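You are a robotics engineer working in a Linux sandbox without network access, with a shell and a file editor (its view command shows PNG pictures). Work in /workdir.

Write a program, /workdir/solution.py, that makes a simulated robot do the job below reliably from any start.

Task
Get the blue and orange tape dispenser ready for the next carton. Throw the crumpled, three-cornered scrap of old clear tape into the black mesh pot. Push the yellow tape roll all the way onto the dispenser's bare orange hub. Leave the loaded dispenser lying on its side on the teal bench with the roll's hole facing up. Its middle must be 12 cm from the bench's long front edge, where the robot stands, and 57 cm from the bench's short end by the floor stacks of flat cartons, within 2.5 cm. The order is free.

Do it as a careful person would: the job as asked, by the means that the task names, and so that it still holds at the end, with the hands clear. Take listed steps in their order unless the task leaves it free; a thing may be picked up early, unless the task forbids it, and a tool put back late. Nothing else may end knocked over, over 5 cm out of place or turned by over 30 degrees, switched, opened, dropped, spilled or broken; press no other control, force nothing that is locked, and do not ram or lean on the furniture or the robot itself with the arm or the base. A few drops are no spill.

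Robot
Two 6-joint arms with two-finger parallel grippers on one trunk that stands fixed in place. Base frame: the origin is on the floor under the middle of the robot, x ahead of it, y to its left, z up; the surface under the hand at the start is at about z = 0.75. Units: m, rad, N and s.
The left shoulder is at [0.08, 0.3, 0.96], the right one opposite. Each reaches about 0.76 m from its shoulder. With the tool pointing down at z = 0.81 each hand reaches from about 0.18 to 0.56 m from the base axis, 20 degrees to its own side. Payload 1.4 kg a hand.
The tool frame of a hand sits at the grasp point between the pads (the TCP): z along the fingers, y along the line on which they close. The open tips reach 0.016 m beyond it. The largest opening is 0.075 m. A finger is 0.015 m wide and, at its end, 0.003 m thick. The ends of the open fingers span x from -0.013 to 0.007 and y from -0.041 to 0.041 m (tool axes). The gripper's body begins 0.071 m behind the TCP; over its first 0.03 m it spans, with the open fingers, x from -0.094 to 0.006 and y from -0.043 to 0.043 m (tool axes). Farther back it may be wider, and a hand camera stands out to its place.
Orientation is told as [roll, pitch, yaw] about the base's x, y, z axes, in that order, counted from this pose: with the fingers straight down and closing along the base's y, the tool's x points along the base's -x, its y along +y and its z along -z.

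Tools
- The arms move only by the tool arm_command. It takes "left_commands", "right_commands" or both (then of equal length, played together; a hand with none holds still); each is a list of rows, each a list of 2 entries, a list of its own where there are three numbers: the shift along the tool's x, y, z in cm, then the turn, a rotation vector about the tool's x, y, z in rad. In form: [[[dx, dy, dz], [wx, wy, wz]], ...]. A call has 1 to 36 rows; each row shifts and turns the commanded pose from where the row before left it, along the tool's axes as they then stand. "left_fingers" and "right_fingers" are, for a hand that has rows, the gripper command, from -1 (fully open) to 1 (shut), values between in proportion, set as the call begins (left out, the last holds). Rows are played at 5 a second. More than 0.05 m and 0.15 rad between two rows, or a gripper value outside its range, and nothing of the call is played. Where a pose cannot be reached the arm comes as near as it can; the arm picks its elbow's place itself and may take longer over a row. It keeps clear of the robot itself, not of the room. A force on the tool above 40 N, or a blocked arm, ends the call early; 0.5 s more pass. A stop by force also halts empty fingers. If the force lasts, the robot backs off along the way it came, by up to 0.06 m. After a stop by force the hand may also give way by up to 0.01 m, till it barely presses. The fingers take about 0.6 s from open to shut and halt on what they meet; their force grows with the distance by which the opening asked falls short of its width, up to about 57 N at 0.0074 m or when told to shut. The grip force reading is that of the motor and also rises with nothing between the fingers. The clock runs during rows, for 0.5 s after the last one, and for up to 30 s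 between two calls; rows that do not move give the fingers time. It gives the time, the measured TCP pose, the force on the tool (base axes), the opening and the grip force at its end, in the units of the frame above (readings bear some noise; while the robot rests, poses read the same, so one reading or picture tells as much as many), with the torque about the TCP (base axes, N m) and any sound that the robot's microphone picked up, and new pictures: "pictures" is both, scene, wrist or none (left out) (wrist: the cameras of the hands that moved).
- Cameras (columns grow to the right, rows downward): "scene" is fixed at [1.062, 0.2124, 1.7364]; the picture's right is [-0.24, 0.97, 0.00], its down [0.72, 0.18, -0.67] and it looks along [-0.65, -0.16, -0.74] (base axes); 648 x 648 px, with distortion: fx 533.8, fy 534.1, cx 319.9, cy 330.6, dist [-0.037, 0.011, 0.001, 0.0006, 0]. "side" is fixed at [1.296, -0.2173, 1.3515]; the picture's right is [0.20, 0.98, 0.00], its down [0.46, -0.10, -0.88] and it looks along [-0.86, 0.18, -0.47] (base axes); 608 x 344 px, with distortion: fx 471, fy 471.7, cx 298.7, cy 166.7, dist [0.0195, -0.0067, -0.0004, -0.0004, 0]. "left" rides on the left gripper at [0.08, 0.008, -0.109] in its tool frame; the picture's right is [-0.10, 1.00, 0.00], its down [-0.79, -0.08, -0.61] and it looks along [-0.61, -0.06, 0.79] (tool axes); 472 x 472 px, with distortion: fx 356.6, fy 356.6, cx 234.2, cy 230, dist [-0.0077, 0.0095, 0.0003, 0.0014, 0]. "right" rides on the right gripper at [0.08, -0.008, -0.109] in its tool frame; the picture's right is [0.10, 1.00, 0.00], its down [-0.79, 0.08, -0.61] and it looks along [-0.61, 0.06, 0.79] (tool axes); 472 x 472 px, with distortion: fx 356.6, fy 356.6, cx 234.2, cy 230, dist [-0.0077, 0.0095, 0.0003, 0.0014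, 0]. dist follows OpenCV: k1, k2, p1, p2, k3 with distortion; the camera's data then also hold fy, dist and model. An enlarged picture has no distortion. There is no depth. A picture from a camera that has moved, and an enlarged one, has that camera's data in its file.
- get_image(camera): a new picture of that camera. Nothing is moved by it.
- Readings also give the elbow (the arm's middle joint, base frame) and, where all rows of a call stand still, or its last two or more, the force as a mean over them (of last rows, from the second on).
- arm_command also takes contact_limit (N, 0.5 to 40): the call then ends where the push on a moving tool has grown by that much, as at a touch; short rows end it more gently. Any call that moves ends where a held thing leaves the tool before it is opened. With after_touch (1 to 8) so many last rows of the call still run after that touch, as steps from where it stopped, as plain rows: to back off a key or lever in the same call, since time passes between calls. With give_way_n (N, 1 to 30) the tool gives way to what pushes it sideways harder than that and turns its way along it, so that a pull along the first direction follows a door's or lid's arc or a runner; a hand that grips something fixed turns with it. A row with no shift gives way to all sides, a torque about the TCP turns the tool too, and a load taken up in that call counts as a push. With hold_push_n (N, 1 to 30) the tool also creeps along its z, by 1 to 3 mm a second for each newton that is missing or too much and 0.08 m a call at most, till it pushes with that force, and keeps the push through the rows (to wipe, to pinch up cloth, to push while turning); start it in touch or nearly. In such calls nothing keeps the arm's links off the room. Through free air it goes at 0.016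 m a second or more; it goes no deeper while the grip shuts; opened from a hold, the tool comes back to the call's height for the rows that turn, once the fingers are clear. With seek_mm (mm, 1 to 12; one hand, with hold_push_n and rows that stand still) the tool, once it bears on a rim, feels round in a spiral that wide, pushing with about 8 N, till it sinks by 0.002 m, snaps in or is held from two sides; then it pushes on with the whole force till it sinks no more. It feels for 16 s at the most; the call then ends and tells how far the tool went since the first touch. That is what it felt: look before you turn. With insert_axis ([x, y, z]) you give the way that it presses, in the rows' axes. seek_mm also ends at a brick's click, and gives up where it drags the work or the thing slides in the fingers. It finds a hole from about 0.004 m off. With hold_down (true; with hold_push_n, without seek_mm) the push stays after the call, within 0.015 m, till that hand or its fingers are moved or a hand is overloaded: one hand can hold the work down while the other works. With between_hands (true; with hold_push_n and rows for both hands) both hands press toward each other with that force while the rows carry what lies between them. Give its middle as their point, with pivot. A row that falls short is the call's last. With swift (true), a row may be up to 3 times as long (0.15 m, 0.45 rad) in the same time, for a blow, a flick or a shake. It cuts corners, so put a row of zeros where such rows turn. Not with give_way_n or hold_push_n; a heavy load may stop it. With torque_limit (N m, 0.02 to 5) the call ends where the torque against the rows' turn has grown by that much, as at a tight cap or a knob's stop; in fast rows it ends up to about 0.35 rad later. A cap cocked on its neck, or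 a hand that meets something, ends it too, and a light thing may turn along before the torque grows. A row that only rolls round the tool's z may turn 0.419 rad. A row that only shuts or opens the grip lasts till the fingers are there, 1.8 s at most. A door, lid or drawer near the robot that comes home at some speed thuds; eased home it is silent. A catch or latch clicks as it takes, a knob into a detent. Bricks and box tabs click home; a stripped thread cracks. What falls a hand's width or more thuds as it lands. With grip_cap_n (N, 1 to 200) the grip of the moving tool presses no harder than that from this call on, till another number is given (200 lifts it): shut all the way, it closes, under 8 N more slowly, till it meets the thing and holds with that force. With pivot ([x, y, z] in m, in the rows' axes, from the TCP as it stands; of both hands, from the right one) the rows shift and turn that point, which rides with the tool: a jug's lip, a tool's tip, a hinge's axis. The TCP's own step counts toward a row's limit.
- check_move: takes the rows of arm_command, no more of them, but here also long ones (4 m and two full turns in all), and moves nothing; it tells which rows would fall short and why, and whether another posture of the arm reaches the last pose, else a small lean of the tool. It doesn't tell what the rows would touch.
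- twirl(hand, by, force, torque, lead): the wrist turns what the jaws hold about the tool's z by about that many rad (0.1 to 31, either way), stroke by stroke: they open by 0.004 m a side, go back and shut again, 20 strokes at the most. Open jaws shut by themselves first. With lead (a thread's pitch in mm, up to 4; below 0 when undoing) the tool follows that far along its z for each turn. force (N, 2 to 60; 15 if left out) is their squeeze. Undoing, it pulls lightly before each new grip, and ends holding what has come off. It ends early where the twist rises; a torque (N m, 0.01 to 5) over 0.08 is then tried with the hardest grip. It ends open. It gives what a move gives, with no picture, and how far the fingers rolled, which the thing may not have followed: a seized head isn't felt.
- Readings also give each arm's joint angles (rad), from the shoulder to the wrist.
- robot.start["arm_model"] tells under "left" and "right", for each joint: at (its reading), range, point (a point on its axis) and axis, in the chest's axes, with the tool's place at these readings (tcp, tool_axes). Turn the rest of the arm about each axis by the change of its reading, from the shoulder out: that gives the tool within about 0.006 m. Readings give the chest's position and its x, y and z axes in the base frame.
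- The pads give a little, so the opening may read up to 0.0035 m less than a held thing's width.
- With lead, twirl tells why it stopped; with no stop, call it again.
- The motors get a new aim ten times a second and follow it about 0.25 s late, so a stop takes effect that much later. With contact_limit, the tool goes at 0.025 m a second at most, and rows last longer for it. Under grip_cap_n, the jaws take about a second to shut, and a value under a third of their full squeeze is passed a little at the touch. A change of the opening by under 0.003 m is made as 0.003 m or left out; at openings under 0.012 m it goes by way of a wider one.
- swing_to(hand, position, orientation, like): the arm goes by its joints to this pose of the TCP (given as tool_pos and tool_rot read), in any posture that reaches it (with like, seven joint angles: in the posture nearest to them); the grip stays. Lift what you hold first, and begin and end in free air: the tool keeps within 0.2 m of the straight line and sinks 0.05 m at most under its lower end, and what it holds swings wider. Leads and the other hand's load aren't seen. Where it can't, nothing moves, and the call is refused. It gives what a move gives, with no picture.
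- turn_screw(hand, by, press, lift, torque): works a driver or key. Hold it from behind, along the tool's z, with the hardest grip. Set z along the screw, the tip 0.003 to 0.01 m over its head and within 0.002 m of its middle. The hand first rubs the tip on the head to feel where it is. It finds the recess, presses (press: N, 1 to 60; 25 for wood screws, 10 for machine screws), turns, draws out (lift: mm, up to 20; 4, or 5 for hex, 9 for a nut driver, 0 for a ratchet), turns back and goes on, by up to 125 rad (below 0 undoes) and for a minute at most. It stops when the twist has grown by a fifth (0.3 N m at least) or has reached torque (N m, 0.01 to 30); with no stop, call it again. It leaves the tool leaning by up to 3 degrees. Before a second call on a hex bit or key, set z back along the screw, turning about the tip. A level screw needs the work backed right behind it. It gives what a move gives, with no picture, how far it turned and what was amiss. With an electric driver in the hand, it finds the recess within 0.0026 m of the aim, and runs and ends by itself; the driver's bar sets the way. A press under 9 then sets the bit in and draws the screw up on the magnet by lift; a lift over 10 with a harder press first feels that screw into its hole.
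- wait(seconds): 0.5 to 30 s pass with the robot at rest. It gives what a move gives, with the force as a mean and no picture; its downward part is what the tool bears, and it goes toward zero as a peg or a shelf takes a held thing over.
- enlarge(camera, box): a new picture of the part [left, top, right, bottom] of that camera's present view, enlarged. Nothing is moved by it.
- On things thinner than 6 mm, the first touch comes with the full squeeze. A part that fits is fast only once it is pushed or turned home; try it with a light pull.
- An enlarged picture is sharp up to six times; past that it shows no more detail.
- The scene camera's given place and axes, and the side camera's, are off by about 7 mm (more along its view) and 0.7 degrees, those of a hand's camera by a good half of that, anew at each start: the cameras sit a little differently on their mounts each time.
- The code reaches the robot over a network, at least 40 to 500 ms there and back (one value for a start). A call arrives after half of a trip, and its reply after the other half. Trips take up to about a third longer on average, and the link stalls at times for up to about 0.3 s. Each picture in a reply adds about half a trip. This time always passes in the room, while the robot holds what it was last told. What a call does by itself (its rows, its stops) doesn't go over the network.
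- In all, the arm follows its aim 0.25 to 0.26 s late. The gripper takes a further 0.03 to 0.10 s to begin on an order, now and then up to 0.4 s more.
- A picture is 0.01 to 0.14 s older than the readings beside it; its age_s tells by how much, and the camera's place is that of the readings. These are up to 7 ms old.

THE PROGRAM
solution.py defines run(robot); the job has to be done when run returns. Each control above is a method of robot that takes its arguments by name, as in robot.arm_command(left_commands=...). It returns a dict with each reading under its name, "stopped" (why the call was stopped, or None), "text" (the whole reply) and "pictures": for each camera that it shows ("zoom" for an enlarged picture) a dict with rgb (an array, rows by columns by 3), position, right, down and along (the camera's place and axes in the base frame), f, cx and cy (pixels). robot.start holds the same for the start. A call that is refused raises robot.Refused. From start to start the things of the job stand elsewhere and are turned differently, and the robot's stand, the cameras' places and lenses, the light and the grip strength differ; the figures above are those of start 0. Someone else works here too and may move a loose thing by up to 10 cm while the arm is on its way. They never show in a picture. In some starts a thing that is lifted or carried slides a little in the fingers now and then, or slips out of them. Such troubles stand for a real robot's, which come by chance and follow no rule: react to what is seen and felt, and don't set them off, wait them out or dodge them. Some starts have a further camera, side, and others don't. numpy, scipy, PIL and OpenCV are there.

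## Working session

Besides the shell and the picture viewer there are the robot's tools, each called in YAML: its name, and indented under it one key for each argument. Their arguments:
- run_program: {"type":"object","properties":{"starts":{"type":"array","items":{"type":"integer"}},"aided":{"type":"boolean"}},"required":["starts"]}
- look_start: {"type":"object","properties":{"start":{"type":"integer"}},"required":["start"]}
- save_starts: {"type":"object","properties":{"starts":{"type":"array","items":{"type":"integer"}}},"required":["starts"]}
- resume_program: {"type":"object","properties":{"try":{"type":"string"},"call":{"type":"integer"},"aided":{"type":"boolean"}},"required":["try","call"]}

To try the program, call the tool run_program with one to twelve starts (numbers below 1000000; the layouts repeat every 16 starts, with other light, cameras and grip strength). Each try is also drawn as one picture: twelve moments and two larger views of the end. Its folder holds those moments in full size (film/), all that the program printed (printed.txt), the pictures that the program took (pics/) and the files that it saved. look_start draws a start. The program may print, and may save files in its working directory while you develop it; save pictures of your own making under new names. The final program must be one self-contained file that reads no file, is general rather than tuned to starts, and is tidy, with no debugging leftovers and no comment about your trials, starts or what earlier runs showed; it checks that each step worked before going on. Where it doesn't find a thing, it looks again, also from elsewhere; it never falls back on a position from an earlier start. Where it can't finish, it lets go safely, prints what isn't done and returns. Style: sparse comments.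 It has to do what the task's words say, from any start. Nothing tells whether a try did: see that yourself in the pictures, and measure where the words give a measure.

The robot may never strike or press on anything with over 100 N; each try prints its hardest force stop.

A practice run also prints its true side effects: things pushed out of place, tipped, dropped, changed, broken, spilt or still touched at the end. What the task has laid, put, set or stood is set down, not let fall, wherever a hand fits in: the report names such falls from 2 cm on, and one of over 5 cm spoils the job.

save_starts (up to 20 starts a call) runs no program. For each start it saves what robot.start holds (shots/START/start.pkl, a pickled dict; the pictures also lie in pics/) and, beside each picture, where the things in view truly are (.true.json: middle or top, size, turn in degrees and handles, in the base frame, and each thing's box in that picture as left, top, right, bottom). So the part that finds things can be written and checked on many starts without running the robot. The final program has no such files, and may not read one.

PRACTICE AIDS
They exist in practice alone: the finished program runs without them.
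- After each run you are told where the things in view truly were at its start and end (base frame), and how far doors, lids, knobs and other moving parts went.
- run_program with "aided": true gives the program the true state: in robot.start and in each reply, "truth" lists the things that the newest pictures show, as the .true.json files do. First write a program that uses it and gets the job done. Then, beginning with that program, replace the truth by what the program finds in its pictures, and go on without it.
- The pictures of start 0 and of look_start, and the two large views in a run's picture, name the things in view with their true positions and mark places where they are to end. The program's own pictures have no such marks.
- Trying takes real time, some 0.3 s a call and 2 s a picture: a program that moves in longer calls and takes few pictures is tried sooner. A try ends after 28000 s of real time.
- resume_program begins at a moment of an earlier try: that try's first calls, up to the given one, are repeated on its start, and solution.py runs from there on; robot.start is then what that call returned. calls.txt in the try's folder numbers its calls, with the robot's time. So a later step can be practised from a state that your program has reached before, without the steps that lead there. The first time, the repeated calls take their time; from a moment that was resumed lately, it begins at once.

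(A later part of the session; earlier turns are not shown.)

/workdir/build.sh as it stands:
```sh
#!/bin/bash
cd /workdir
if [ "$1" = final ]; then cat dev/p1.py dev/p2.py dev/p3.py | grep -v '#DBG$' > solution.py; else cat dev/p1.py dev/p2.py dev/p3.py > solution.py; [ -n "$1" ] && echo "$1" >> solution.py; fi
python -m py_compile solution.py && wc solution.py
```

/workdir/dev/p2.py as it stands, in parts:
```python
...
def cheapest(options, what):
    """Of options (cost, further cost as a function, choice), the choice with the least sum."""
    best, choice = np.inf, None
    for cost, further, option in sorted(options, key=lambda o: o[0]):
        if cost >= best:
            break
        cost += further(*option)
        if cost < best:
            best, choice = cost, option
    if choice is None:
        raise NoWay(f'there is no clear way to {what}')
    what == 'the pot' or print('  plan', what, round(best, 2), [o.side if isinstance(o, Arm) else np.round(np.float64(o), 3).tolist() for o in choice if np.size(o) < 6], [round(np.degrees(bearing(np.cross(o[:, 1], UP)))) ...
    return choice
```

run_program:
  starts: [200,201,202,203,204,206,207,208]
  aided: true

```text
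start 200: the program ran to its end; ended at 239 s after 114 calls; force stops 0; side effects: none; picture: runs/020_start200/film.png
truly, at the start (base frame, m): crumpled tape scrap middle [0.289, -0.009, 0.755], turned 146.0 degrees; pen pot top [0.457, -0.248, 0.754], turned 166.0 degrees; tape hub middle [0.514, 0.028, 0.773], turned to -0.1 degrees (shut 0.0, open 360.0); tape dispenser middle [0.525, 0.003, 0.78], turned 118.0 degrees; teal bench mat top [0.43, 0.12, 0.75], turned -90.0 degrees; pen pot middle [0.457, -0.248, 0.799], turned 166.0 degrees; new tape roll middle [0.45, 0.2, 0.774], turned -90.0 degrees; marker pen middle [0.5, 0.45, 0.759], turned -90.0 degrees; sleeve offcut middle [0.605, -0.36, 0.751], turned -90.0 degrees; sleeve offcut middle [0.632, -0.298, 0.75], turned -89.0 degrees; sleeve offcut middle [0.63, -0.289, 0.747], turned -90.0 degrees; sleeve offcut middle [0.635, -0.246, 0.747], turned -90.0 degrees; sleeve offcut middle [0.649, -0.345, 0.747], turned -90.0 degrees; sleeve offcut middle [0.671, -0.244, 0.747], turned -90.0 degrees; tape brake middle [0.473, 0.006, 0.78], turned to -0.0 degrees (shut 0.0, open 7.0); sleeve snippet middle [0.608, 0.536, 0.751], turned -90.0 degrees
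truly, at the end (base frame, m): crumpled tape scrap middle [0.26, -0.038, 0.755], turned 160.0 degrees; pen pot top [0.457, -0.248, 0.754], turned 166.0 degrees; tape hub middle [0.334, 0.026, 0.773], turned to 0.2 degrees (shut 0.0, open 360.0); tape dispenser middle [0.356, 0.011, 0.78], turned 150.0 degrees; teal bench mat top [0.43, 0.12, 0.75], turned -90.0 degrees; marker pen middle [0.5, 0.45, 0.759], turned -90.0 degrees; pen pot middle [0.457, -0.248, 0.799], turned 166.0 degrees; new tape roll middle [0.337, 0.12, 0.774], turned -81.0 degrees; sleeve offcut middle [0.605, -0.36, 0.751], turned -90.0 degrees
truly, parts that move: tape hub turns from 0 (shut) to 360 (open) degrees: -0.1 at the start, -0.1 to 9.1 on the way, 0.2 at the end; tape brake turns from 0 (shut) to 7 (open) degrees: -0 at the start, -0 to -0 on the way, -0 at the end; pressure roller turns from 0 (shut) to 360 (open) degrees: 0 at the start, -2.5 to 0 on the way, -2.5 at the end
STEP place_dispenser
DROP 53 112
STEP load_roll
dropped
STEP lay_roll
the left hand was stopped: stopped in row 6 (left hand): the held thing left the tool; the commanded pose is now the measured one
DROP 33 25
STEP load_roll
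dropped
STEP lay_roll
DROP 72 87
STEP load_roll
dropped
Not done: the scrap is not seen in the pot; the dispenser is not on its place; the roll is not home on the hub

start 201: the program ran to its end; ended at 247 s after 118 calls; force stops 0; side effects: none; picture: runs/020_start201/film.png
truly, at the start (base frame, m): crumpled tape scrap middle [0.38, -0.093, 0.755], turned 14.0 degrees; pen pot top [0.476, -0.134, 0.754], turned 7.0 degrees; tape hub middle [0.531, 0.045, 0.773], turned to -0.1 degrees (shut 0.0, open 360.0); tape dispenser middle [0.542, 0.02, 0.78], turned 118.0 degrees; teal bench mat top [0.43, 0.12, 0.75], turned -90.0 degrees; new tape roll middle [0.45, 0.2, 0.774], turned -90.0 degrees; pen pot middle [0.476, -0.134, 0.799], turned 7.0 degrees; marker pen middle [0.5, 0.45, 0.759], turned -90.0 degrees; sleeve offcut middle [0.605, -0.36, 0.751], turned -90.0 degrees; sleeve offcut middle [0.632, -0.298, 0.75], turned -89.0 degrees; sleeve offcut middle [0.63, -0.289, 0.747], turned -90.0 degrees; sleeve offcut middle [0.635, -0.246, 0.747], turned -90.0 degrees; sleeve offcut middle [0.649, -0.345, 0.747], turned -90.0 degrees; sleeve offcut middle [0.671, -0.244, 0.747], turned -90.0 degrees; tape brake middle [0.49, 0.023, 0.78], turned to -0.0 degrees (shut 0.0, open 7.0); sleeve snippet middle [0.608, 0.536, 0.751], turned -90.0 degrees
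truly, at the end (base frame, m): crumpled tape scrap middle [0.38, -0.093, 0.755], turned 14.0 degrees; pen pot top [0.476, -0.134, 0.754], turned 7.0 degrees; tape hub middle [0.342, 0.061, 0.773], turned to -10.2 degrees (shut 0.0, open 360.0); tape dispenser middle [0.36, 0.041, 0.78], turned 136.0 degrees; teal bench mat top [0.43, 0.12, 0.75], turned -90.0 degrees; marker pen middle [0.5, 0.45, 0.759], turned -90.0 degrees; new tape roll middle [0.441, 0.203, 0.774], turned -104.0 degrees
truly, parts that move: tape hub turns from 0 (shut) to 360 (open) degrees: -0.1 at the start, -10.2 to 6.2 on the way, -10.2 at the end; tape brake turns from 0 (shut) to 7 (open) degrees: -0 at the start, -0 to -0 on the way, -0 at the end; pressure roller turns from 0 (shut) to 360 (open) degrees: 0 at the start, -3.5 to 0 on the way, -3.5 at the end
STEP place_dispenser
DROP 44 157
STEP load_roll
dropped
STEP lay_roll
DROP 46 28
STEP load_roll
dropped
STEP lay_roll
DROP 46 97
STEP load_roll
dropped
STEP lay_roll
Not done: the scrap is not seen in the pot; the roll is not home on the hub

start 202: the program ran to its end; ended at 211 s after 91 calls; force stops 0; side effects: none; picture: runs/020_start202/film.png
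truly, at the start (base frame, m): crumpled tape scrap middle [0.359, -0.073, 0.755], turned 77.0 degrees; pen pot top [0.48, -0.238, 0.754], turned -96.0 degrees; tape hub middle [0.54, -0.009, 0.773], turned to 0.0 degrees (shut 0.0, open 360.0); tape dispenser middle [0.552, -0.034, 0.78], turned 120.0 degrees; teal bench mat top [0.43, 0.07, 0.75], turned -90.0 degrees; pen pot middle [0.48, -0.238, 0.799], turned -96.0 degrees; marker pen middle [0.5, 0.4, 0.759], turned -90.0 degrees; new tape roll middle [0.45, 0.15, 0.774], turned -90.0 degrees; sleeve offcut middle [0.605, -0.41, 0.751], turned -90.0 degrees; sleeve offcut middle [0.63, -0.339, 0.747], turned -90.0 degrees; sleeve offcut middle [0.632, -0.348, 0.75], turned -89.0 degrees; sleeve offcut middle [0.635, -0.296, 0.747], turned -90.0 degrees; sleeve offcut middle [0.649, -0.395, 0.747], turned -90.0 degrees; tape brake middle [0.5, -0.032, 0.78], turned to -0.0 degrees (shut 0.0, open 7.0); sleeve offcut middle [0.671, -0.294, 0.747], turned -90.0 degrees; sleeve offcut middle [0.663, -0.156, 0.745], turned -90.0 degrees
truly, at the end (base frame, m): crumpled tape scrap middle [0.359, -0.073, 0.755], turned 77.0 degrees; pen pot top [0.48, -0.238, 0.754], turned -96.0 degrees; tape hub middle [0.534, -0.02, 0.773], turned to -3.5 degrees (shut 0.0, open 360.0); tape dispenser middle [0.55, -0.042, 0.78], turned 129.0 degrees; teal bench mat top [0.43, 0.07, 0.75], turned -90.0 degrees; marker pen middle [0.5, 0.4, 0.759], turned -90.0 degrees; pen pot middle [0.48, -0.238, 0.799], turned -96.0 degrees; new tape roll middle [0.431, 0.185, 0.774], turned -67.0 degrees; sleeve offcut middle [0.605, -0.41, 0.751], turned -90.0 degrees
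truly, parts that move: tape hub turns from 0 (shut) to 360 (open) degrees: 0 at the start, -3.8 to 3.5 on the way, -3.5 at the end; tape brake turns from 0 (shut) to 7 (open) degrees: -0 at the start, -0 to -0 on the way, -0 at the end; pressure roller turns from 0 (shut) to 360 (open) degrees: 0 at the start, -0.7 to 0 on the way, -0.7 at the end
STEP place_dispenser
there is no clear way to the dispenser's place
DROP 74 83
STEP load_roll
the left hand was stopped: stopped in row 6 (left hand): the held thing left the tool; the commanded pose is now the measured one
DROP 15 -14
STEP load_roll
dropped
STEP lay_roll
DROP 72 85
STEP load_roll
dropped
STEP lay_roll
Not done: the scrap is not seen in the pot; the dispenser is not on its place; the roll is not home on the hub

start 203: the program ran to its end; ended at 246 s after 119 calls; force stops 0; side effects: none; picture: runs/020_start203/film.png
truly, at the start (base frame, m): crumpled tape scrap middle [0.439, -0.148, 0.755], turned 91.0 degrees; pen pot top [0.461, -0.241, 0.754], turned 83.0 degrees; tape hub middle [0.488, 0.002, 0.773], turned to -0.1 degrees (shut 0.0, open 360.0); tape dispenser middle [0.499, -0.023, 0.78], turned 118.0 degrees; teal bench mat top [0.48, 0.07, 0.75], turned -90.0 degrees; pen pot middle [0.461, -0.241, 0.799], turned 83.0 degrees; new tape roll middle [0.5, 0.15, 0.774], turned -90.0 degrees; marker pen middle [0.55, 0.4, 0.759], turned -90.0 degrees; tape brake middle [0.447, -0.02, 0.78], turned to -0.0 degrees (shut 0.0, open 7.0); sleeve offcut middle [0.655, -0.41, 0.751], turned -90.0 degrees; pressure roller middle [0.554, -0.051, 0.78], turned to 0.0 degrees (shut 0.0, open 360.0); sleeve offcut middle [0.68, -0.339, 0.747], turned -90.0 degrees; sleeve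 offcut middle [0.682, -0.348, 0.75], turned -89.0 degrees; sleeve offcut middle [0.685, -0.296, 0.747], turned -90.0 degrees; sleeve offcut middle [0.699, -0.395, 0.747], turned -90.0 degrees; sleeve snippet middle [0.658, 0.486, 0.751], turned -90.0 degrees
truly, at the end (base frame, m): crumpled tape scrap middle [0.439, -0.148, 0.755], turned 91.0 degrees; pen pot top [0.461, -0.241, 0.754], turned 83.0 degrees; tape hub middle [0.403, 0.032, 0.773], turned to 5.0 degrees (shut 0.0, open 360.0); tape dispenser middle [0.418, 0.009, 0.78], turned 128.0 degrees; teal bench mat top [0.48, 0.07, 0.75], turned -90.0 degrees; pen pot middle [0.461, -0.241, 0.799], turned 83.0 degrees; marker pen middle [0.55, 0.4, 0.759], turned -90.0 degrees
truly, parts that move: tape hub turns from 0 (shut) to 360 (open) degrees: -0.1 at the start, -0.1 to 12.3 on the way, 5 at the end; tape brake turns from 0 (shut) to 7 (open) degrees: -0 at the start, -0 to -0 on the way, -0 at the end; pressure roller turns from 0 (shut) to 360 (open) degrees: 0 at the start, -3.5 to 0 on the way, -3.5 at the end
STEP place_dispenser
DROP 64 57
STEP load_roll
dropped
STEP lay_roll
DROP 54 -88
STEP load_roll
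dropped
STEP lay_roll
DROP 75 160
STEP load_roll
dropped
STEP lay_roll
Not done: the scrap is not seen in the pot; the roll is not home on the hub

start 204: the program ran to its end; ended at 321 s after 127 calls; force stops 0; side effects: none; picture: runs/020_start204/film.png
truly, at the start (base frame, m): crumpled tape scrap middle [0.321, -0.084, 0.755], turned 30.0 degrees; pen pot top [0.344, -0.228, 0.754], turned 14.0 degrees; tape hub middle [0.49, -0.006, 0.773], turned to 0.0 degrees (shut 0.0, open 360.0); tape dispenser middle [0.502, -0.031, 0.78], turned 120.0 degrees; teal bench mat top [0.38, 0.07, 0.75], turned -90.0 degrees; pen pot middle [0.344, -0.228, 0.799], turned 14.0 degrees; marker pen middle [0.45, 0.4, 0.759], turned -90.0 degrees; new tape roll middle [0.4, 0.15, 0.774], turned -90.0 degrees; sleeve offcut middle [0.58, -0.339, 0.747], turned -90.0 degrees; sleeve offcut middle [0.555, -0.41, 0.751], turned -90.0 degrees; sleeve offcut middle [0.585, -0.296, 0.747], turned -90.0 degrees; sleeve offcut middle [0.582, -0.348, 0.75], turned -89.0 degrees; sleeve offcut middle [0.599, -0.395, 0.747], turned -90.0 degrees; sleeve offcut middle [0.621, -0.294, 0.747], turned -90.0 degrees; sleeve snippet middle [0.558, 0.486, 0.751], turned -90.0 degrees; sleeve offcut middle [0.613, -0.156, 0.745], turned -90.0 degrees
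truly, at the end (base frame, m): crumpled tape scrap middle [0.323, -0.101, 0.755], turned 28.0 degrees; pen pot top [0.344, -0.228, 0.754], turned 14.0 degrees; tape hub middle [0.304, -0.001, 0.773], turned to -8.2 degrees (shut 0.0, open 360.0); tape dispenser middle [0.331, -0.005, 0.78], turned 175.0 degrees; teal bench mat top [0.38, 0.07, 0.75], turned -90.0 degrees; marker pen middle [0.45, 0.4, 0.759], turned -90.0 degrees; pen pot middle [0.344, -0.228, 0.799], turned 14.0 degrees; sleeve offcut middle [0.555, -0.41, 0.751], turned -90.0 degrees; sleeve snippet middle [0.558, 0.486, 0.751], turned -90.0 degrees; new tape roll middle [0.394, 0.167, 0.774], turned -90.0 degrees; sleeve offcut middle [0.582, -0.348, 0.75], turned -89.0 degrees; sleeve offcut middle [0.599, -0.395, 0.747], turned -90.0 degrees; sleeve offcut middle [0.58, -0.339, 0.747], turned -90.0 degrees
truly, parts that move: tape hub turns from 0 (shut) to 360 (open) degrees: 0 at the start, -8.4 to 6.9 on the way, -8.2 at the end; tape brake turns from 0 (shut) to 7 (open) degrees: -0 at the start, -0 to -0 on the way, -0 at the end; pressure roller turns from 0 (shut) to 360 (open) degrees: 0 at the start, -2.4 to 0 on the way, -2.4 at the end
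STEP place_dispenser
DROP 16 129
STEP load_roll
dropped
STEP lay_roll
DROP 38 156
STEP load_roll
dropped
STEP lay_roll
the left hand was stopped: left hand out of reach, approached as far as the arm can: row 12 (row 12: the arm would meet the robot'
STEP lay_roll
DROP 22 120
STEP load_roll
dropped
STEP lay_roll
Not done: the scrap is not seen in the pot; the roll is not home on the hub

start 206: the program ran to its end; ended at 249 s after 118 calls; force stops 0; side effects: none; picture: runs/020_start206/film.png
truly, at the start (base frame, m): crumpled tape scrap middle [0.363, -0.192, 0.755], turned 142.0 degrees; pen pot top [0.488, -0.255, 0.754], turned 111.0 degrees; tape hub middle [0.504, 0.073, 0.773], turned to -0.1 degrees (shut 0.0, open 360.0); tape dispenser middle [0.515, 0.048, 0.78], turned 118.0 degrees; teal bench mat top [0.43, 0.12, 0.75], turned -90.0 degrees; pen pot middle [0.488, -0.255, 0.799], turned 111.0 degrees; new tape roll middle [0.45, 0.2, 0.774], turned -90.0 degrees; marker pen middle [0.5, 0.45, 0.759], turned -90.0 degrees; sleeve offcut middle [0.605, -0.36, 0.751], turned -90.0 degrees; sleeve offcut middle [0.632, -0.298, 0.75], turned -89.0 degrees; sleeve offcut middle [0.63, -0.289, 0.747], turned -90.0 degrees; tape brake middle [0.463, 0.051, 0.78], turned to -0.0 degrees (shut 0.0, open 7.0); sleeve offcut middle [0.635, -0.246, 0.747], turned -90.0 degrees; sleeve offcut middle [0.649, -0.345, 0.747], turned -90.0 degrees; sleeve offcut middle [0.671, -0.244, 0.747], turned -90.0 degrees; sleeve snippet middle [0.608, 0.536, 0.751], turned -90.0 degrees
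truly, at the end (base frame, m): crumpled tape scrap middle [0.363, -0.192, 0.755], turned 142.0 degrees; pen pot top [0.488, -0.255, 0.754], turned 111.0 degrees; tape hub middle [0.348, 0.074, 0.773], turned to 4.0 degrees (shut 0.0, open 360.0); tape dispenser middle [0.361, 0.05, 0.78], turned 121.0 degrees; teal bench mat top [0.43, 0.12, 0.75], turned -90.0 degrees; marker pen middle [0.5, 0.45, 0.759], turned -90.0 degrees; pen pot middle [0.488, -0.255, 0.799], turned 111.0 degrees; new tape roll middle [0.441, 0.206, 0.774], turned -97.0 degrees; sleeve snippet middle [0.608, 0.536, 0.751], turned -90.0 degrees
truly, parts that move: tape hub turns from 0 (shut) to 360 (open) degrees: -0.1 at the start, -0.1 to 7.2 on the way, 4 at the end; tape brake turns from 0 (shut) to 7 (open) degrees: -0 at the start, -0 to -0 on the way, -0 at the end; pressure roller turns from 0 (shut) to 360 (open) degrees: 0 at the start, -0.8 to 6.3 on the way, 5.6 at the end
STEP place_dispenser
DROP 58 32
STEP load_roll
dropped
STEP lay_roll
DROP 58 -46
STEP load_roll
dropped
STEP lay_roll
DROP 41 143
STEP load_roll
dropped
STEP lay_roll
Not done: the scrap is not seen in the pot; the roll is not home on the hub

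start 207: the program ran to its end; ended at 247 s after 119 calls; force stops 0; side effects: none; picture: runs/020_start207/film.png
truly, at the start (base frame, m): crumpled tape scrap middle [0.339, -0.092, 0.755], turned 96.0 degrees; pen pot top [0.498, -0.168, 0.754], turned -78.0 degrees; tape hub middle [0.415, 0.056, 0.773], turned to -0.1 degrees (shut 0.0, open 360.0); tape dispenser middle [0.426, 0.031, 0.78], turned 118.0 degrees; teal bench mat top [0.38, 0.12, 0.75], turned -90.0 degrees; new tape roll middle [0.4, 0.2, 0.774], turned -90.0 degrees; pen pot middle [0.498, -0.168, 0.799], turned -78.0 degrees; marker pen middle [0.45, 0.45, 0.759], turned -90.0 degrees; sleeve offcut middle [0.555, -0.36, 0.751], turned -90.0 degrees; sleeve offcut middle [0.582, -0.298, 0.75], turned -89.0 degrees; sleeve offcut middle [0.58, -0.289, 0.747], turned -90.0 degrees; sleeve offcut middle [0.585, -0.246, 0.747], turned -90.0 degrees; sleeve offcut middle [0.599, -0.345, 0.747], turned -90.0 degrees; sleeve offcut middle [0.621, -0.244, 0.747], turned -90.0 degrees; tape brake middle [0.374, 0.034, 0.78], turned to -0.0 degrees (shut 0.0, open 7.0); sleeve offcut middle [0.613, -0.106, 0.745], turned -90.0 degrees
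truly, at the end (base frame, m): crumpled tape scrap middle [0.339, -0.092, 0.755], turned 96.0 degrees; pen pot top [0.498, -0.168, 0.754], turned -78.0 degrees; tape hub middle [0.303, 0.074, 0.773], turned to -5.7 degrees (shut 0.0, open 360.0); tape dispenser middle [0.316, 0.051, 0.78], turned 124.0 degrees; teal bench mat top [0.38, 0.12, 0.75], turned -90.0 degrees; marker pen middle [0.45, 0.45, 0.759], turned -90.0 degrees; new tape roll middle [0.398, 0.197, 0.774], turned -65.0 degrees; sleeve offcut middle [0.555, -0.36, 0.751], turned -90.0 degrees
truly, parts that move: tape hub turns from 0 (shut) to 360 (open) degrees: -0.1 at the start, -5.7 to 4.9 on the way, -5.7 at the end; tape brake turns from 0 (shut) to 7 (open) degrees: -0 at the start, -0 to -0 on the way, -0 at the end; pressure roller turns from 0 (shut) to 360 (open) degrees: 0 at the start, -1.4 to 0 on the way, -1.4 at the end
STEP place_dispenser
DROP 65 69
STEP load_roll
dropped
STEP lay_roll
DROP 17 79
STEP load_roll
dropped
STEP lay_roll
DROP 59 91
STEP load_roll
dropped
STEP lay_roll
Not done: the scrap is not seen in the pot; the roll is not home on the hub

start 208: the program ran to its end; ended at 176 s after 86 calls; force stops 0; side effects: tape roll tipped; tape roll on the floor; picture: runs/020_start208/film.png
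truly, at the start (base frame, m): crumpled tape scrap middle [0.361, -0.091, 0.755], turned -90.0 degrees; pen pot top [0.519, -0.156, 0.754], turned -122.0 degrees; tape hub middle [0.506, 0.025, 0.773], turned to -0.1 degrees (shut 0.0, open 360.0); tape dispenser middle [0.517, 0.0, 0.78], turned 118.0 degrees; teal bench mat top [0.43, 0.07, 0.75], turned -90.0 degrees; marker pen middle [0.5, 0.4, 0.759], turned -90.0 degrees; new tape roll middle [0.45, 0.15, 0.774], turned -90.0 degrees; pen pot middle [0.519, -0.156, 0.799], turned -122.0 degrees; sleeve offcut middle [0.605, -0.41, 0.751], turned -90.0 degrees; sleeve offcut middle [0.63, -0.339, 0.747], turned -90.0 degrees; sleeve offcut middle [0.632, -0.348, 0.75], turned -89.0 degrees; sleeve offcut middle [0.635, -0.296, 0.747], turned -90.0 degrees; sleeve offcut middle [0.649, -0.395, 0.747], turned -90.0 degrees; sleeve offcut middle [0.671, -0.294, 0.747], turned -90.0 degrees; tape brake middle [0.465, 0.003, 0.78], turned to -0.0 degrees (shut 0.0, open 7.0); sleeve offcut middle [0.663, -0.156, 0.745], turned -90.0 degrees
truly, at the end (base frame, m): crumpled tape scrap middle [0.361, -0.093, 0.755], turned -90.0 degrees; pen pot top [0.519, -0.156, 0.754], turned -122.0 degrees; tape hub middle [0.36, 0.045, 0.773], turned to 1.0 degrees (shut 0.0, open 360.0); tape dispenser middle [0.373, 0.021, 0.78], turned 123.0 degrees; teal bench mat top [0.43, 0.07, 0.75], turned -90.0 degrees; marker pen middle [0.5, 0.4, 0.759], turned -90.0 degrees; sleeve offcut middle [0.605, -0.41, 0.751], turned -90.0 degrees
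truly, parts that move: tape hub turns from 0 (shut) to 360 (open) degrees: -0.1 at the start, -0.1 to 3.9 on the way, 1 at the end; tape brake turns from 0 (shut) to 7 (open) degrees: -0 at the start, -0 to -0 on the way, -0 at the end; pressure roller turns from 0 (shut) to 360 (open) degrees: 0 at the start, -1.3 to 0 on the way, -1.3 at the end
STEP place_dispenser
DROP 80 99
STEP load_roll
dropped
STEP lay_roll
DROP 85 -88
STEP load_roll
dropped
STUCK
Not done: the scrap is not seen in the pot; the roll is not home on the hub
```

```bash
cd /workdir && for d in runs/020*; do echo $d; grep "scene:\|TRUTH\|DROP\|stopped\|no clear\|plan the fallen" $d/dbg.txt | tail -n +3| sed "s/array//g; s/pot .*binned//; s/'tape hub'.*//; s/np.float64//g" | cut -c1-150; done
```

```text
runs/020_start200
  scene: roll (([0.4433, 0.1992, 0.7967]), ([-0.002,  0.   ,  1.   ])) hub [0.3505 0.0803 0.7938] 116 loaded False  False off [-4.  -5.3]
DROP 53 112
  scene: roll (([0.3327, 0.1549, 0.8147]), ([0.027, 0.628, 0.778])) hub [0.3441 0.08   0.7938] 136 loaded False  False off [-2.4 -0.7]
 TRUTH dropped {'new tape roll': ([0.336, 0.135, 0.8], -97.0, 39), 
  plan the fallen roll 0.35 ['left', 1.0] [52, 45] [(39, (-0.42)), (0, (0.0))]
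the left hand was stopped: stopped in row 6 (left hand): the held thing left the tool; the commanded pose is now the measured one
  scene: roll (([0.3214, 0.2238, 0.7978]), ([-0.001,  0.001,  1.   ])) hub [0.3478 0.0723 0.7938] 120 loaded False  False off [ -5.1 -12.6]
 TRUTH laid {'new tape roll': ([0.328, 0.225, 0.774], -96.0, 0), 
DROP 33 25
  scene: roll (([0.4021, 0.1023, 0.8201]), ([0.552, 0.257, 0.793])) hub [0.347  0.0707 0.7938] 120 loaded False  False off [ -5.8 -14.2]
 TRUTH dropped {
  plan the fallen roll 2.62 ['left', 1.0] [-40, -45] [(37, (-0.57)), (29, (0.0))]
  scene: roll (([0.3174, 0.225 , 0.7975]), ([0.001, 0.001, 1.   ])) hub [0.3471 0.071  0.7938] 120 loaded False  False off [ -5.8 -13.9]
 TRUTH laid {'new tape roll': ([0.324, 0.227, 0.774], -97.0, 0), 
DROP 72 87
  scene: roll (([0.331 , 0.1185, 0.7976]), ([-0.001,  0.001,  1.   ])) hub [0.33   0.0245 0.7938] 150 loaded False  False off [-12.3 -51.2]
 TRUTH dropped {'new tape roll': ([0.337, 0.12, 0.774], -81.0, 0), 
runs/020_start201
  scene: roll (([0.4458, 0.1948, 0.7999]), ([ 0.002, -0.001,  1.   ])) hub [0.3507 0.0736 0.7938] 120 loaded False  False off [-1.1 -5.9]
DROP 44 157
  scene: roll (([0.2911, 0.124 , 0.8167]), ([-0.403,  0.592,  0.698])) hub [0.3477 0.0752 0.7938] 134 loaded False  False off [ 1.4 -0.7]
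 TRUTH dropped {'new tape roll': ([0.305, 0.11, 0.802], -102.0, 46), 
  plan the fallen roll 1.9 ['left', -1.0] [49, 45] [(46, (-0.7)), (0, (0.0))]
  scene: roll (([0.4426, 0.1956, 0.7998]), ([ 0.002, -0.   ,  1.   ])) hub [0.3509 0.0688 0.7938] 118 loaded False  False off [ -1.8 -11. ]
 TRUTH laid {'new tape roll': ([0.447, 0.201, 0.774], -96.0, 0), 
DROP 46 28
  scene: roll (([0.386 , 0.1173, 0.8181]), ([0.411, 0.467, 0.783])) hub [0.3471 0.0682 0.7938] 124 loaded False  False off [ -3.1 -10.3]
 TRUTH dropped {'new tape roll': ([0.38, 0.109, 0.8], -115.0, 39), 
  plan the fallen roll 1.85 ['left', 1.0] [-46, -45] [(42, (-0.62)), (14, (0.0))]
  scene: roll (([0.4404, 0.1972, 0.8001]), ([ 0.002, -0.   ,  1.   ])) hub [0.3473 0.0682 0.7938] 124 loaded False  False off [ -2.9 -10.3]
 TRUTH laid {'new tape roll': ([0.444, 0.202, 0.774], -117.0, 0), 
DROP 46 97
  scene: roll (([0.3628, 0.1243, 0.8168]), ([0.214, 0.53 , 0.82 ])) hub [0.336  0.0605 0.7938] 164 loaded False  False off [-2.2 -3.9]
 TRUTH dropped {'new tape roll': ([0.362, 0.113, 0.798], -104.0, 35), 
  plan the fallen roll 0.45 ['left', 1.0] [4, 0] [(35, (-0.53)), (0, (0.0))]
  scene: roll (([0.4361, 0.1979, 0.7994]), ([ 0.002, -0.001,  1.   ])) hub [0.3375 0.0539 0.7938] 138 loaded False  False off [ -7.4 -20.7]
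 TRUTH laid {'new tape roll': ([0.441, 0.203, 0.774], -104.0, 0), 
runs/020_start202
there is no clear way to the dispenser's place
  scene: roll (([0.4467, 0.1458, 0.7999]), ([-0.002,  0.003,  1.   ])) hub [ 0.5373 -0.013   0.7938] 120 loaded False  False off [182.6 -44.9]
DROP 74 83
the left hand was stopped: stopped in row 6 (left hand): the held thing left the tool; the commanded pose is now the measured one
  scene: roll (([0.4298, 0.1768, 0.7997]), ([-0.001,  0.003,  1.   ])) hub [ 0.5373 -0.013   0.7938] 120 loaded False  False off [182.6 -44.9]
 TRUTH dropped {'new tape roll': ([0.433, 0.181, 0.774], -66.0, 0), 
DROP 15 -14
  scene: roll (([0.5585, 0.0293, 0.8188]), ([0.292, 0.594, 0.749])) hub [ 0.5358 -0.0141  0.7938] 124 loaded False  False off [182.8 -45.2]
 TRUTH dropped {
  plan the fallen roll 3.17 ['left', -1.0] [-21, -23] [(47, (-0.66)), (29, (0.0))]
  scene: roll (([0.4268, 0.1791, 0.7996]), ([-0.001,  0.003,  1.   ])) hub [ 0.5327 -0.0186  0.7938] 126 loaded False  False off [180.5 -49.2]
 TRUTH laid {'new tape roll': ([0.43, 0.183, 0.774], -68.0, 0), 
DROP 72 85
  scene: roll (([0.5398, 0.0609, 0.8168]), ([0.058, 0.504, 0.862])) hub [ 0.5297 -0.0239  0.7938] 128 loaded False  False off [178.3 -53.9]
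 TRUTH dropped {
  plan the fallen roll 0.54 ['left', 1.0] [70, 68] [(30, (-0.14)), (0, (0.0))]
  scene: roll (([0.427 , 0.1809, 0.7991]), ([-0.002,  0.002,  1.   ])) hub [ 0.5317 -0.0237  0.7938] 130 loaded False  False off [181.  -53.3]
 TRUTH laid {'new tape roll': ([0.431, 0.185, 0.774], -67.0, 0), 
runs/020_start203
  scene: roll (([0.4985, 0.1417, 0.7985]), ([-0.002,  0.   ,  1.   ])) hub [0.4081 0.0277 0.7938] 118 loaded False  False off [ 0.  -0.1]
DROP 64 57
  scene: roll (([0.4435, 0.0832, 0.8173]), ([0.354, 0.463, 0.813])) hub [0.4064 0.0256 0.7938] 120 loaded False  False off [-0.8 -1.8]
 TRUTH dropped {
  plan the fallen roll 1.24 ['left', 1.0] [-19, -23] [(34, (-0.56)), (14, (0.0))]
  scene: roll (([0.4979, 0.14  , 0.7986]), ([-0.002,  0.001,  1.   ])) hub [0.4065 0.0256 0.7938] 120 loaded False  False off [-0.7 -1.8]
 TRUTH laid {
DROP 54 -88
  scene: roll (([ 0.4091, -0.0264,  0.8566]), ([0.003, 0.005, 1.   ])) hub [0.4054 0.0252 0.7938] 116 loaded False  False off [-3.6 -2.9]
 TRUTH dropped {
  plan the fallen roll 0.96 ['left', 1.0] [-22, -23] [(14, (-0.01)), (14, (0.0))]
  scene: roll (([0.4968, 0.1388, 0.7985]), ([-0.002,  0.001,  1.   ])) hub [0.4069 0.0253 0.7938] 122 loaded False  False off [ 0.5 -1.6]
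 TRUTH laid {
DROP 75 160
  scene: roll (([0.3144, 0.0546, 0.8191]), ([-0.403,  0.466,  0.788])) hub [0.4    0.0194 0.7938] 128 loaded False  False off [-3.9 -6.1]
 TRUTH dropped {
  plan the fallen roll 0.97 ['left', -1.0] [-83, -90] [(38, (0.4)), (0, (0.0))]
  scene: roll (([0.4977, 0.1404, 0.7988]), ([-0.002,  0.001,  1.   ])) hub [0.4032 0.022  0.7938] 130 loaded False  False off [ 0.  -2.9]
 TRUTH laid {
runs/020_start204
  scene: roll (([0.3941, 0.1482, 0.7962]), ([0.005, 0.001, 1.   ])) hub [0.2915 0.0101 0.7938] 170 loaded False  False off [ 0.7 -4.2]
DROP 16 129
  scene: roll (([0.2943, 0.0678, 0.8195]), ([0.052, 0.653, 0.755])) hub [0.2911 0.0164 0.7938] 166 loaded False  False off [-0.2  0.4]
 TRUTH dropped {
  plan the fallen roll 1.47 ['left', -1.0] [1, 0] [(41, (-0.65)), (0, (0.0))]
  scene: roll (([0.3906, 0.153 , 0.7981]), ([0.001, 0.001, 1.   ])) hub [0.2931 0.0087 0.7938] 168 loaded False  False off [ 2.  -6.5]
 TRUTH laid {'new tape roll': ([0.394, 0.155, 0.774], -85.0, 0), 
DROP 38 156
  scene: roll (([0.2332, 0.0443, 0.8185]), ([-0.467,  0.395,  0.791])) hub [0.2987 0.0072 0.7938] 174 loaded False  False off [ 8.3 -5.2]
 TRUTH dropped {
  plan the fallen roll 2.03 ['left', 1.0] [-108, -113] [(38, (0.58)), (0, (0.0))]
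the left hand was stopped: left hand out of reach, approached as far as the arm can: row 12 (row 12: the arm would meet the robot's body; short by 0.0
  scene: roll (([0.233 , 0.0441, 0.8187]), ([-0.466,  0.395,  0.791])) hub [0.2987 0.0073 0.7938] 170 loaded False  False off [ 7.9 -7. ]
 TRUTH laid {
  plan the fallen roll 2.01 ['left', 1.0] [-108, -113] [(38, (0.58)), (0, (0.0))]
  scene: roll (([0.3907, 0.1578, 0.7978]), ([0.002, 0.   , 1.   ])) hub [ 0.3007 -0.0031  0.7938] 176 loaded False  False off [ 10.4 -14.6]
 TRUTH laid {'new tape roll': ([0.394, 0.16, 0.774], -101.0, 0), 
DROP 22 120
  scene: roll (([0.2946, 0.0525, 0.8208]), ([-0.061,  0.667,  0.742])) hub [0.2996 0.0029 0.7938] 178 loaded False  False off [ 9.5 -7.6]
 TRUTH dropped {
  plan the fallen roll 1.37 ['left', -1.0] [-2, 0] [(42, (-0.67)), (0, (0.0))]
  scene: roll (([0.3908, 0.1651, 0.7978]), ([0.002, 0.   , 1.   ])) hub [ 0.3027 -0.0038  0.7938] 176 loaded False  False off [ 12.4 -15.2]
 TRUTH laid {'new tape roll': ([0.394, 0.167, 0.774], -90.0, 0), 
runs/020_start206
  scene: roll (([0.4501, 0.1984, 0.7996]), ([0.002, 0.001, 1.   ])) hub [0.3547 0.0788 0.7938] 116 loaded False  False off [-3.3 -5.8]
DROP 58 32
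  scene: roll (([0.4054, 0.1206, 0.8187]), ([0.46 , 0.335, 0.823])) hub [0.3547 0.0788 0.7938] 116 loaded False  False off [-3.3 -5.8]
 TRUTH dropped {
  plan the fallen roll 2.08 ['left', 1.0] [5, 0] [(24, (-0.33)), (14, (0.0))]
  scene: roll (([0.4485, 0.2008, 0.7999]), ([0.001, 0.001, 1.   ])) hub [0.3495 0.0762 0.7938] 120 loaded False  False off [-6.8 -7.7]
 TRUTH laid {'new tape roll': ([0.448, 0.202, 0.774], -92.0, 0), 
DROP 58 -46
  scene: roll (([0.3951, 0.0535, 0.8525]), ([0.04 , 0.232, 0.972])) hub [0.3496 0.0754 0.7938] 96 loaded False  False off [-17.6 -11.1]
 TRUTH dropped {
  plan the fallen roll 0.48 ['left', -1.0] [-90, -90] [(14, (-0.04)), (0, (0.0))]
  scene: roll (([0.446 , 0.2031, 0.7996]), ([0.002, 0.002, 1.   ])) hub [0.349  0.0757 0.7938] 120 loaded False  False off [-7.3 -8.2]
 TRUTH laid {'new tape roll': ([0.446, 0.205, 0.774], -96.0, 0), 
DROP 41 143
  scene: roll (([0.3029, 0.141 , 0.8168]), ([-0.218,  0.612,  0.76 ])) hub [0.3458 0.0768 0.7938] 122 loaded False  False off [-9.6 -6.6]
 TRUTH dropped {'new tape roll': ([0.309, 0.125, 0.8], -109.0, 40), 
  plan the fallen roll 1.05 ['left', 1.0] [75, 68] [(41, (-0.44)), (0, (0.0))]
  scene: roll (([0.4414, 0.2044, 0.7998]), ([0.002, 0.001, 1.   ])) hub [0.3476 0.072  0.7938] 120 loaded False  False off [ -8.7 -11.8]
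 TRUTH laid {'new tape roll': ([0.441, 0.206, 0.774], -97.0, 0), 
runs/020_start207
  scene: roll (([0.3927, 0.1991, 0.8027]), ([-0.001,  0.001,  1.   ])) hub [0.3004 0.0822 0.7938] 120 loaded False  False off [-0.1 -4.1]
DROP 65 69
  scene: roll (([0.322 , 0.1501, 0.8166]), ([0.181, 0.531, 0.828])) hub [0.2993 0.0832 0.7938] 148 loaded False  False off [8.9 5.3]
 TRUTH dropped {'new tape roll': ([0.325, 0.137, 0.798], -87.0, 34), 
  plan the fallen roll 0.13 ['left', 1.0] [-23, -23] [(34, (-0.56)), (0, (0.0))]
  scene: roll (([0.393 , 0.199 , 0.8029]), ([-0.001,  0.002,  1.   ])) hub [0.2999 0.0818 0.7938] 120 loaded False  False off [-0.6 -4.6]
 TRUTH laid {'new tape roll': ([0.4, 0.2, 0.774], -88.0, 0), 
DROP 17 79
  scene: roll (([0.3313, 0.1132, 0.8183]), ([0.465, 0.492, 0.736])) hub [0.3005 0.079  0.7938] 120 loaded False  False off [-0.1 -7.3]
 TRUTH dropped {'new tape roll': ([0.328, 0.102, 0.801], -80.0, 43), 
  plan the fallen roll 2.27 ['left', -1.0] [-16, -23] [(39, (-0.63)), (14, (0.0))]
  scene: roll (([0.3914, 0.1981, 0.8038]), ([-0.002,  0.003,  1.   ])) hub [0.2996 0.079  0.7938] 120 loaded False  False off [-0.9 -7.3]
 TRUTH laid {'new tape roll': ([0.398, 0.2, 0.774], -88.0, 0), 
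DROP 59 91
  scene: roll (([0.3237, 0.1457, 0.8162]), ([0.204, 0.502, 0.84 ])) hub [0.2942 0.076  0.7938] 152 loaded False  False off [ 4.8 -0.4]
 TRUTH dropped {'new tape roll': ([0.326, 0.133, 0.797], -59.0, 33), 
  plan the fallen roll 0.09 ['left', 1.0] [4, 0] [(33, (-0.5)), (0, (0.0))]
  scene: roll (([0.3917, 0.1959, 0.8037]), ([-0.003,  0.004,  1.   ])) hub [0.2953 0.074  0.7938] 124 loaded False  False off [ -3.6 -11.5]
 TRUTH laid {'new tape roll': ([0.398, 0.197, 0.774], -65.0, 0), 
runs/020_start208
  scene: roll (([0.4547, 0.156 , 0.8002]), ([ 0.003, -0.001,  1.   ])) hub [0.3597 0.0454 0.7938] 120 loaded False  False off [0.6 2.2]
DROP 80 99
  scene: roll (([0.3193, 0.1175, 0.8164]), ([-0.053,  0.509,  0.859])) hub [0.3534 0.0314 0.7938] 126 loaded False  False off [ -3.3 -10.4]
 TRUTH dropped {'new tape roll': ([0.319, 0.104, 0.796], -102.0, 31), 
  plan the fallen roll 0.22 ['left', 1.0] [49, 45] [(31, (-0.4)), (0, (0.0))]
  scene: roll (([0.4589, 0.1564, 0.8003]), ([ 0.003, -0.001,  1.   ])) hub [0.3531 0.0362 0.7938] 134 loaded False  False off [-0.5 -3.5]
 TRUTH laid {'new tape roll': ([0.454, 0.15, 0.774], -100.0, 0), 
DROP 85 -88
  scene: roll None hub [0.3622 0.0515 0.7938] 128 loaded False  False off [ 6.3 10.2]
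 TRUTH dropped {
```

```bash
cd /workdir && ./build.sh
```

```text
 1415  9306 70933 solution.py
```

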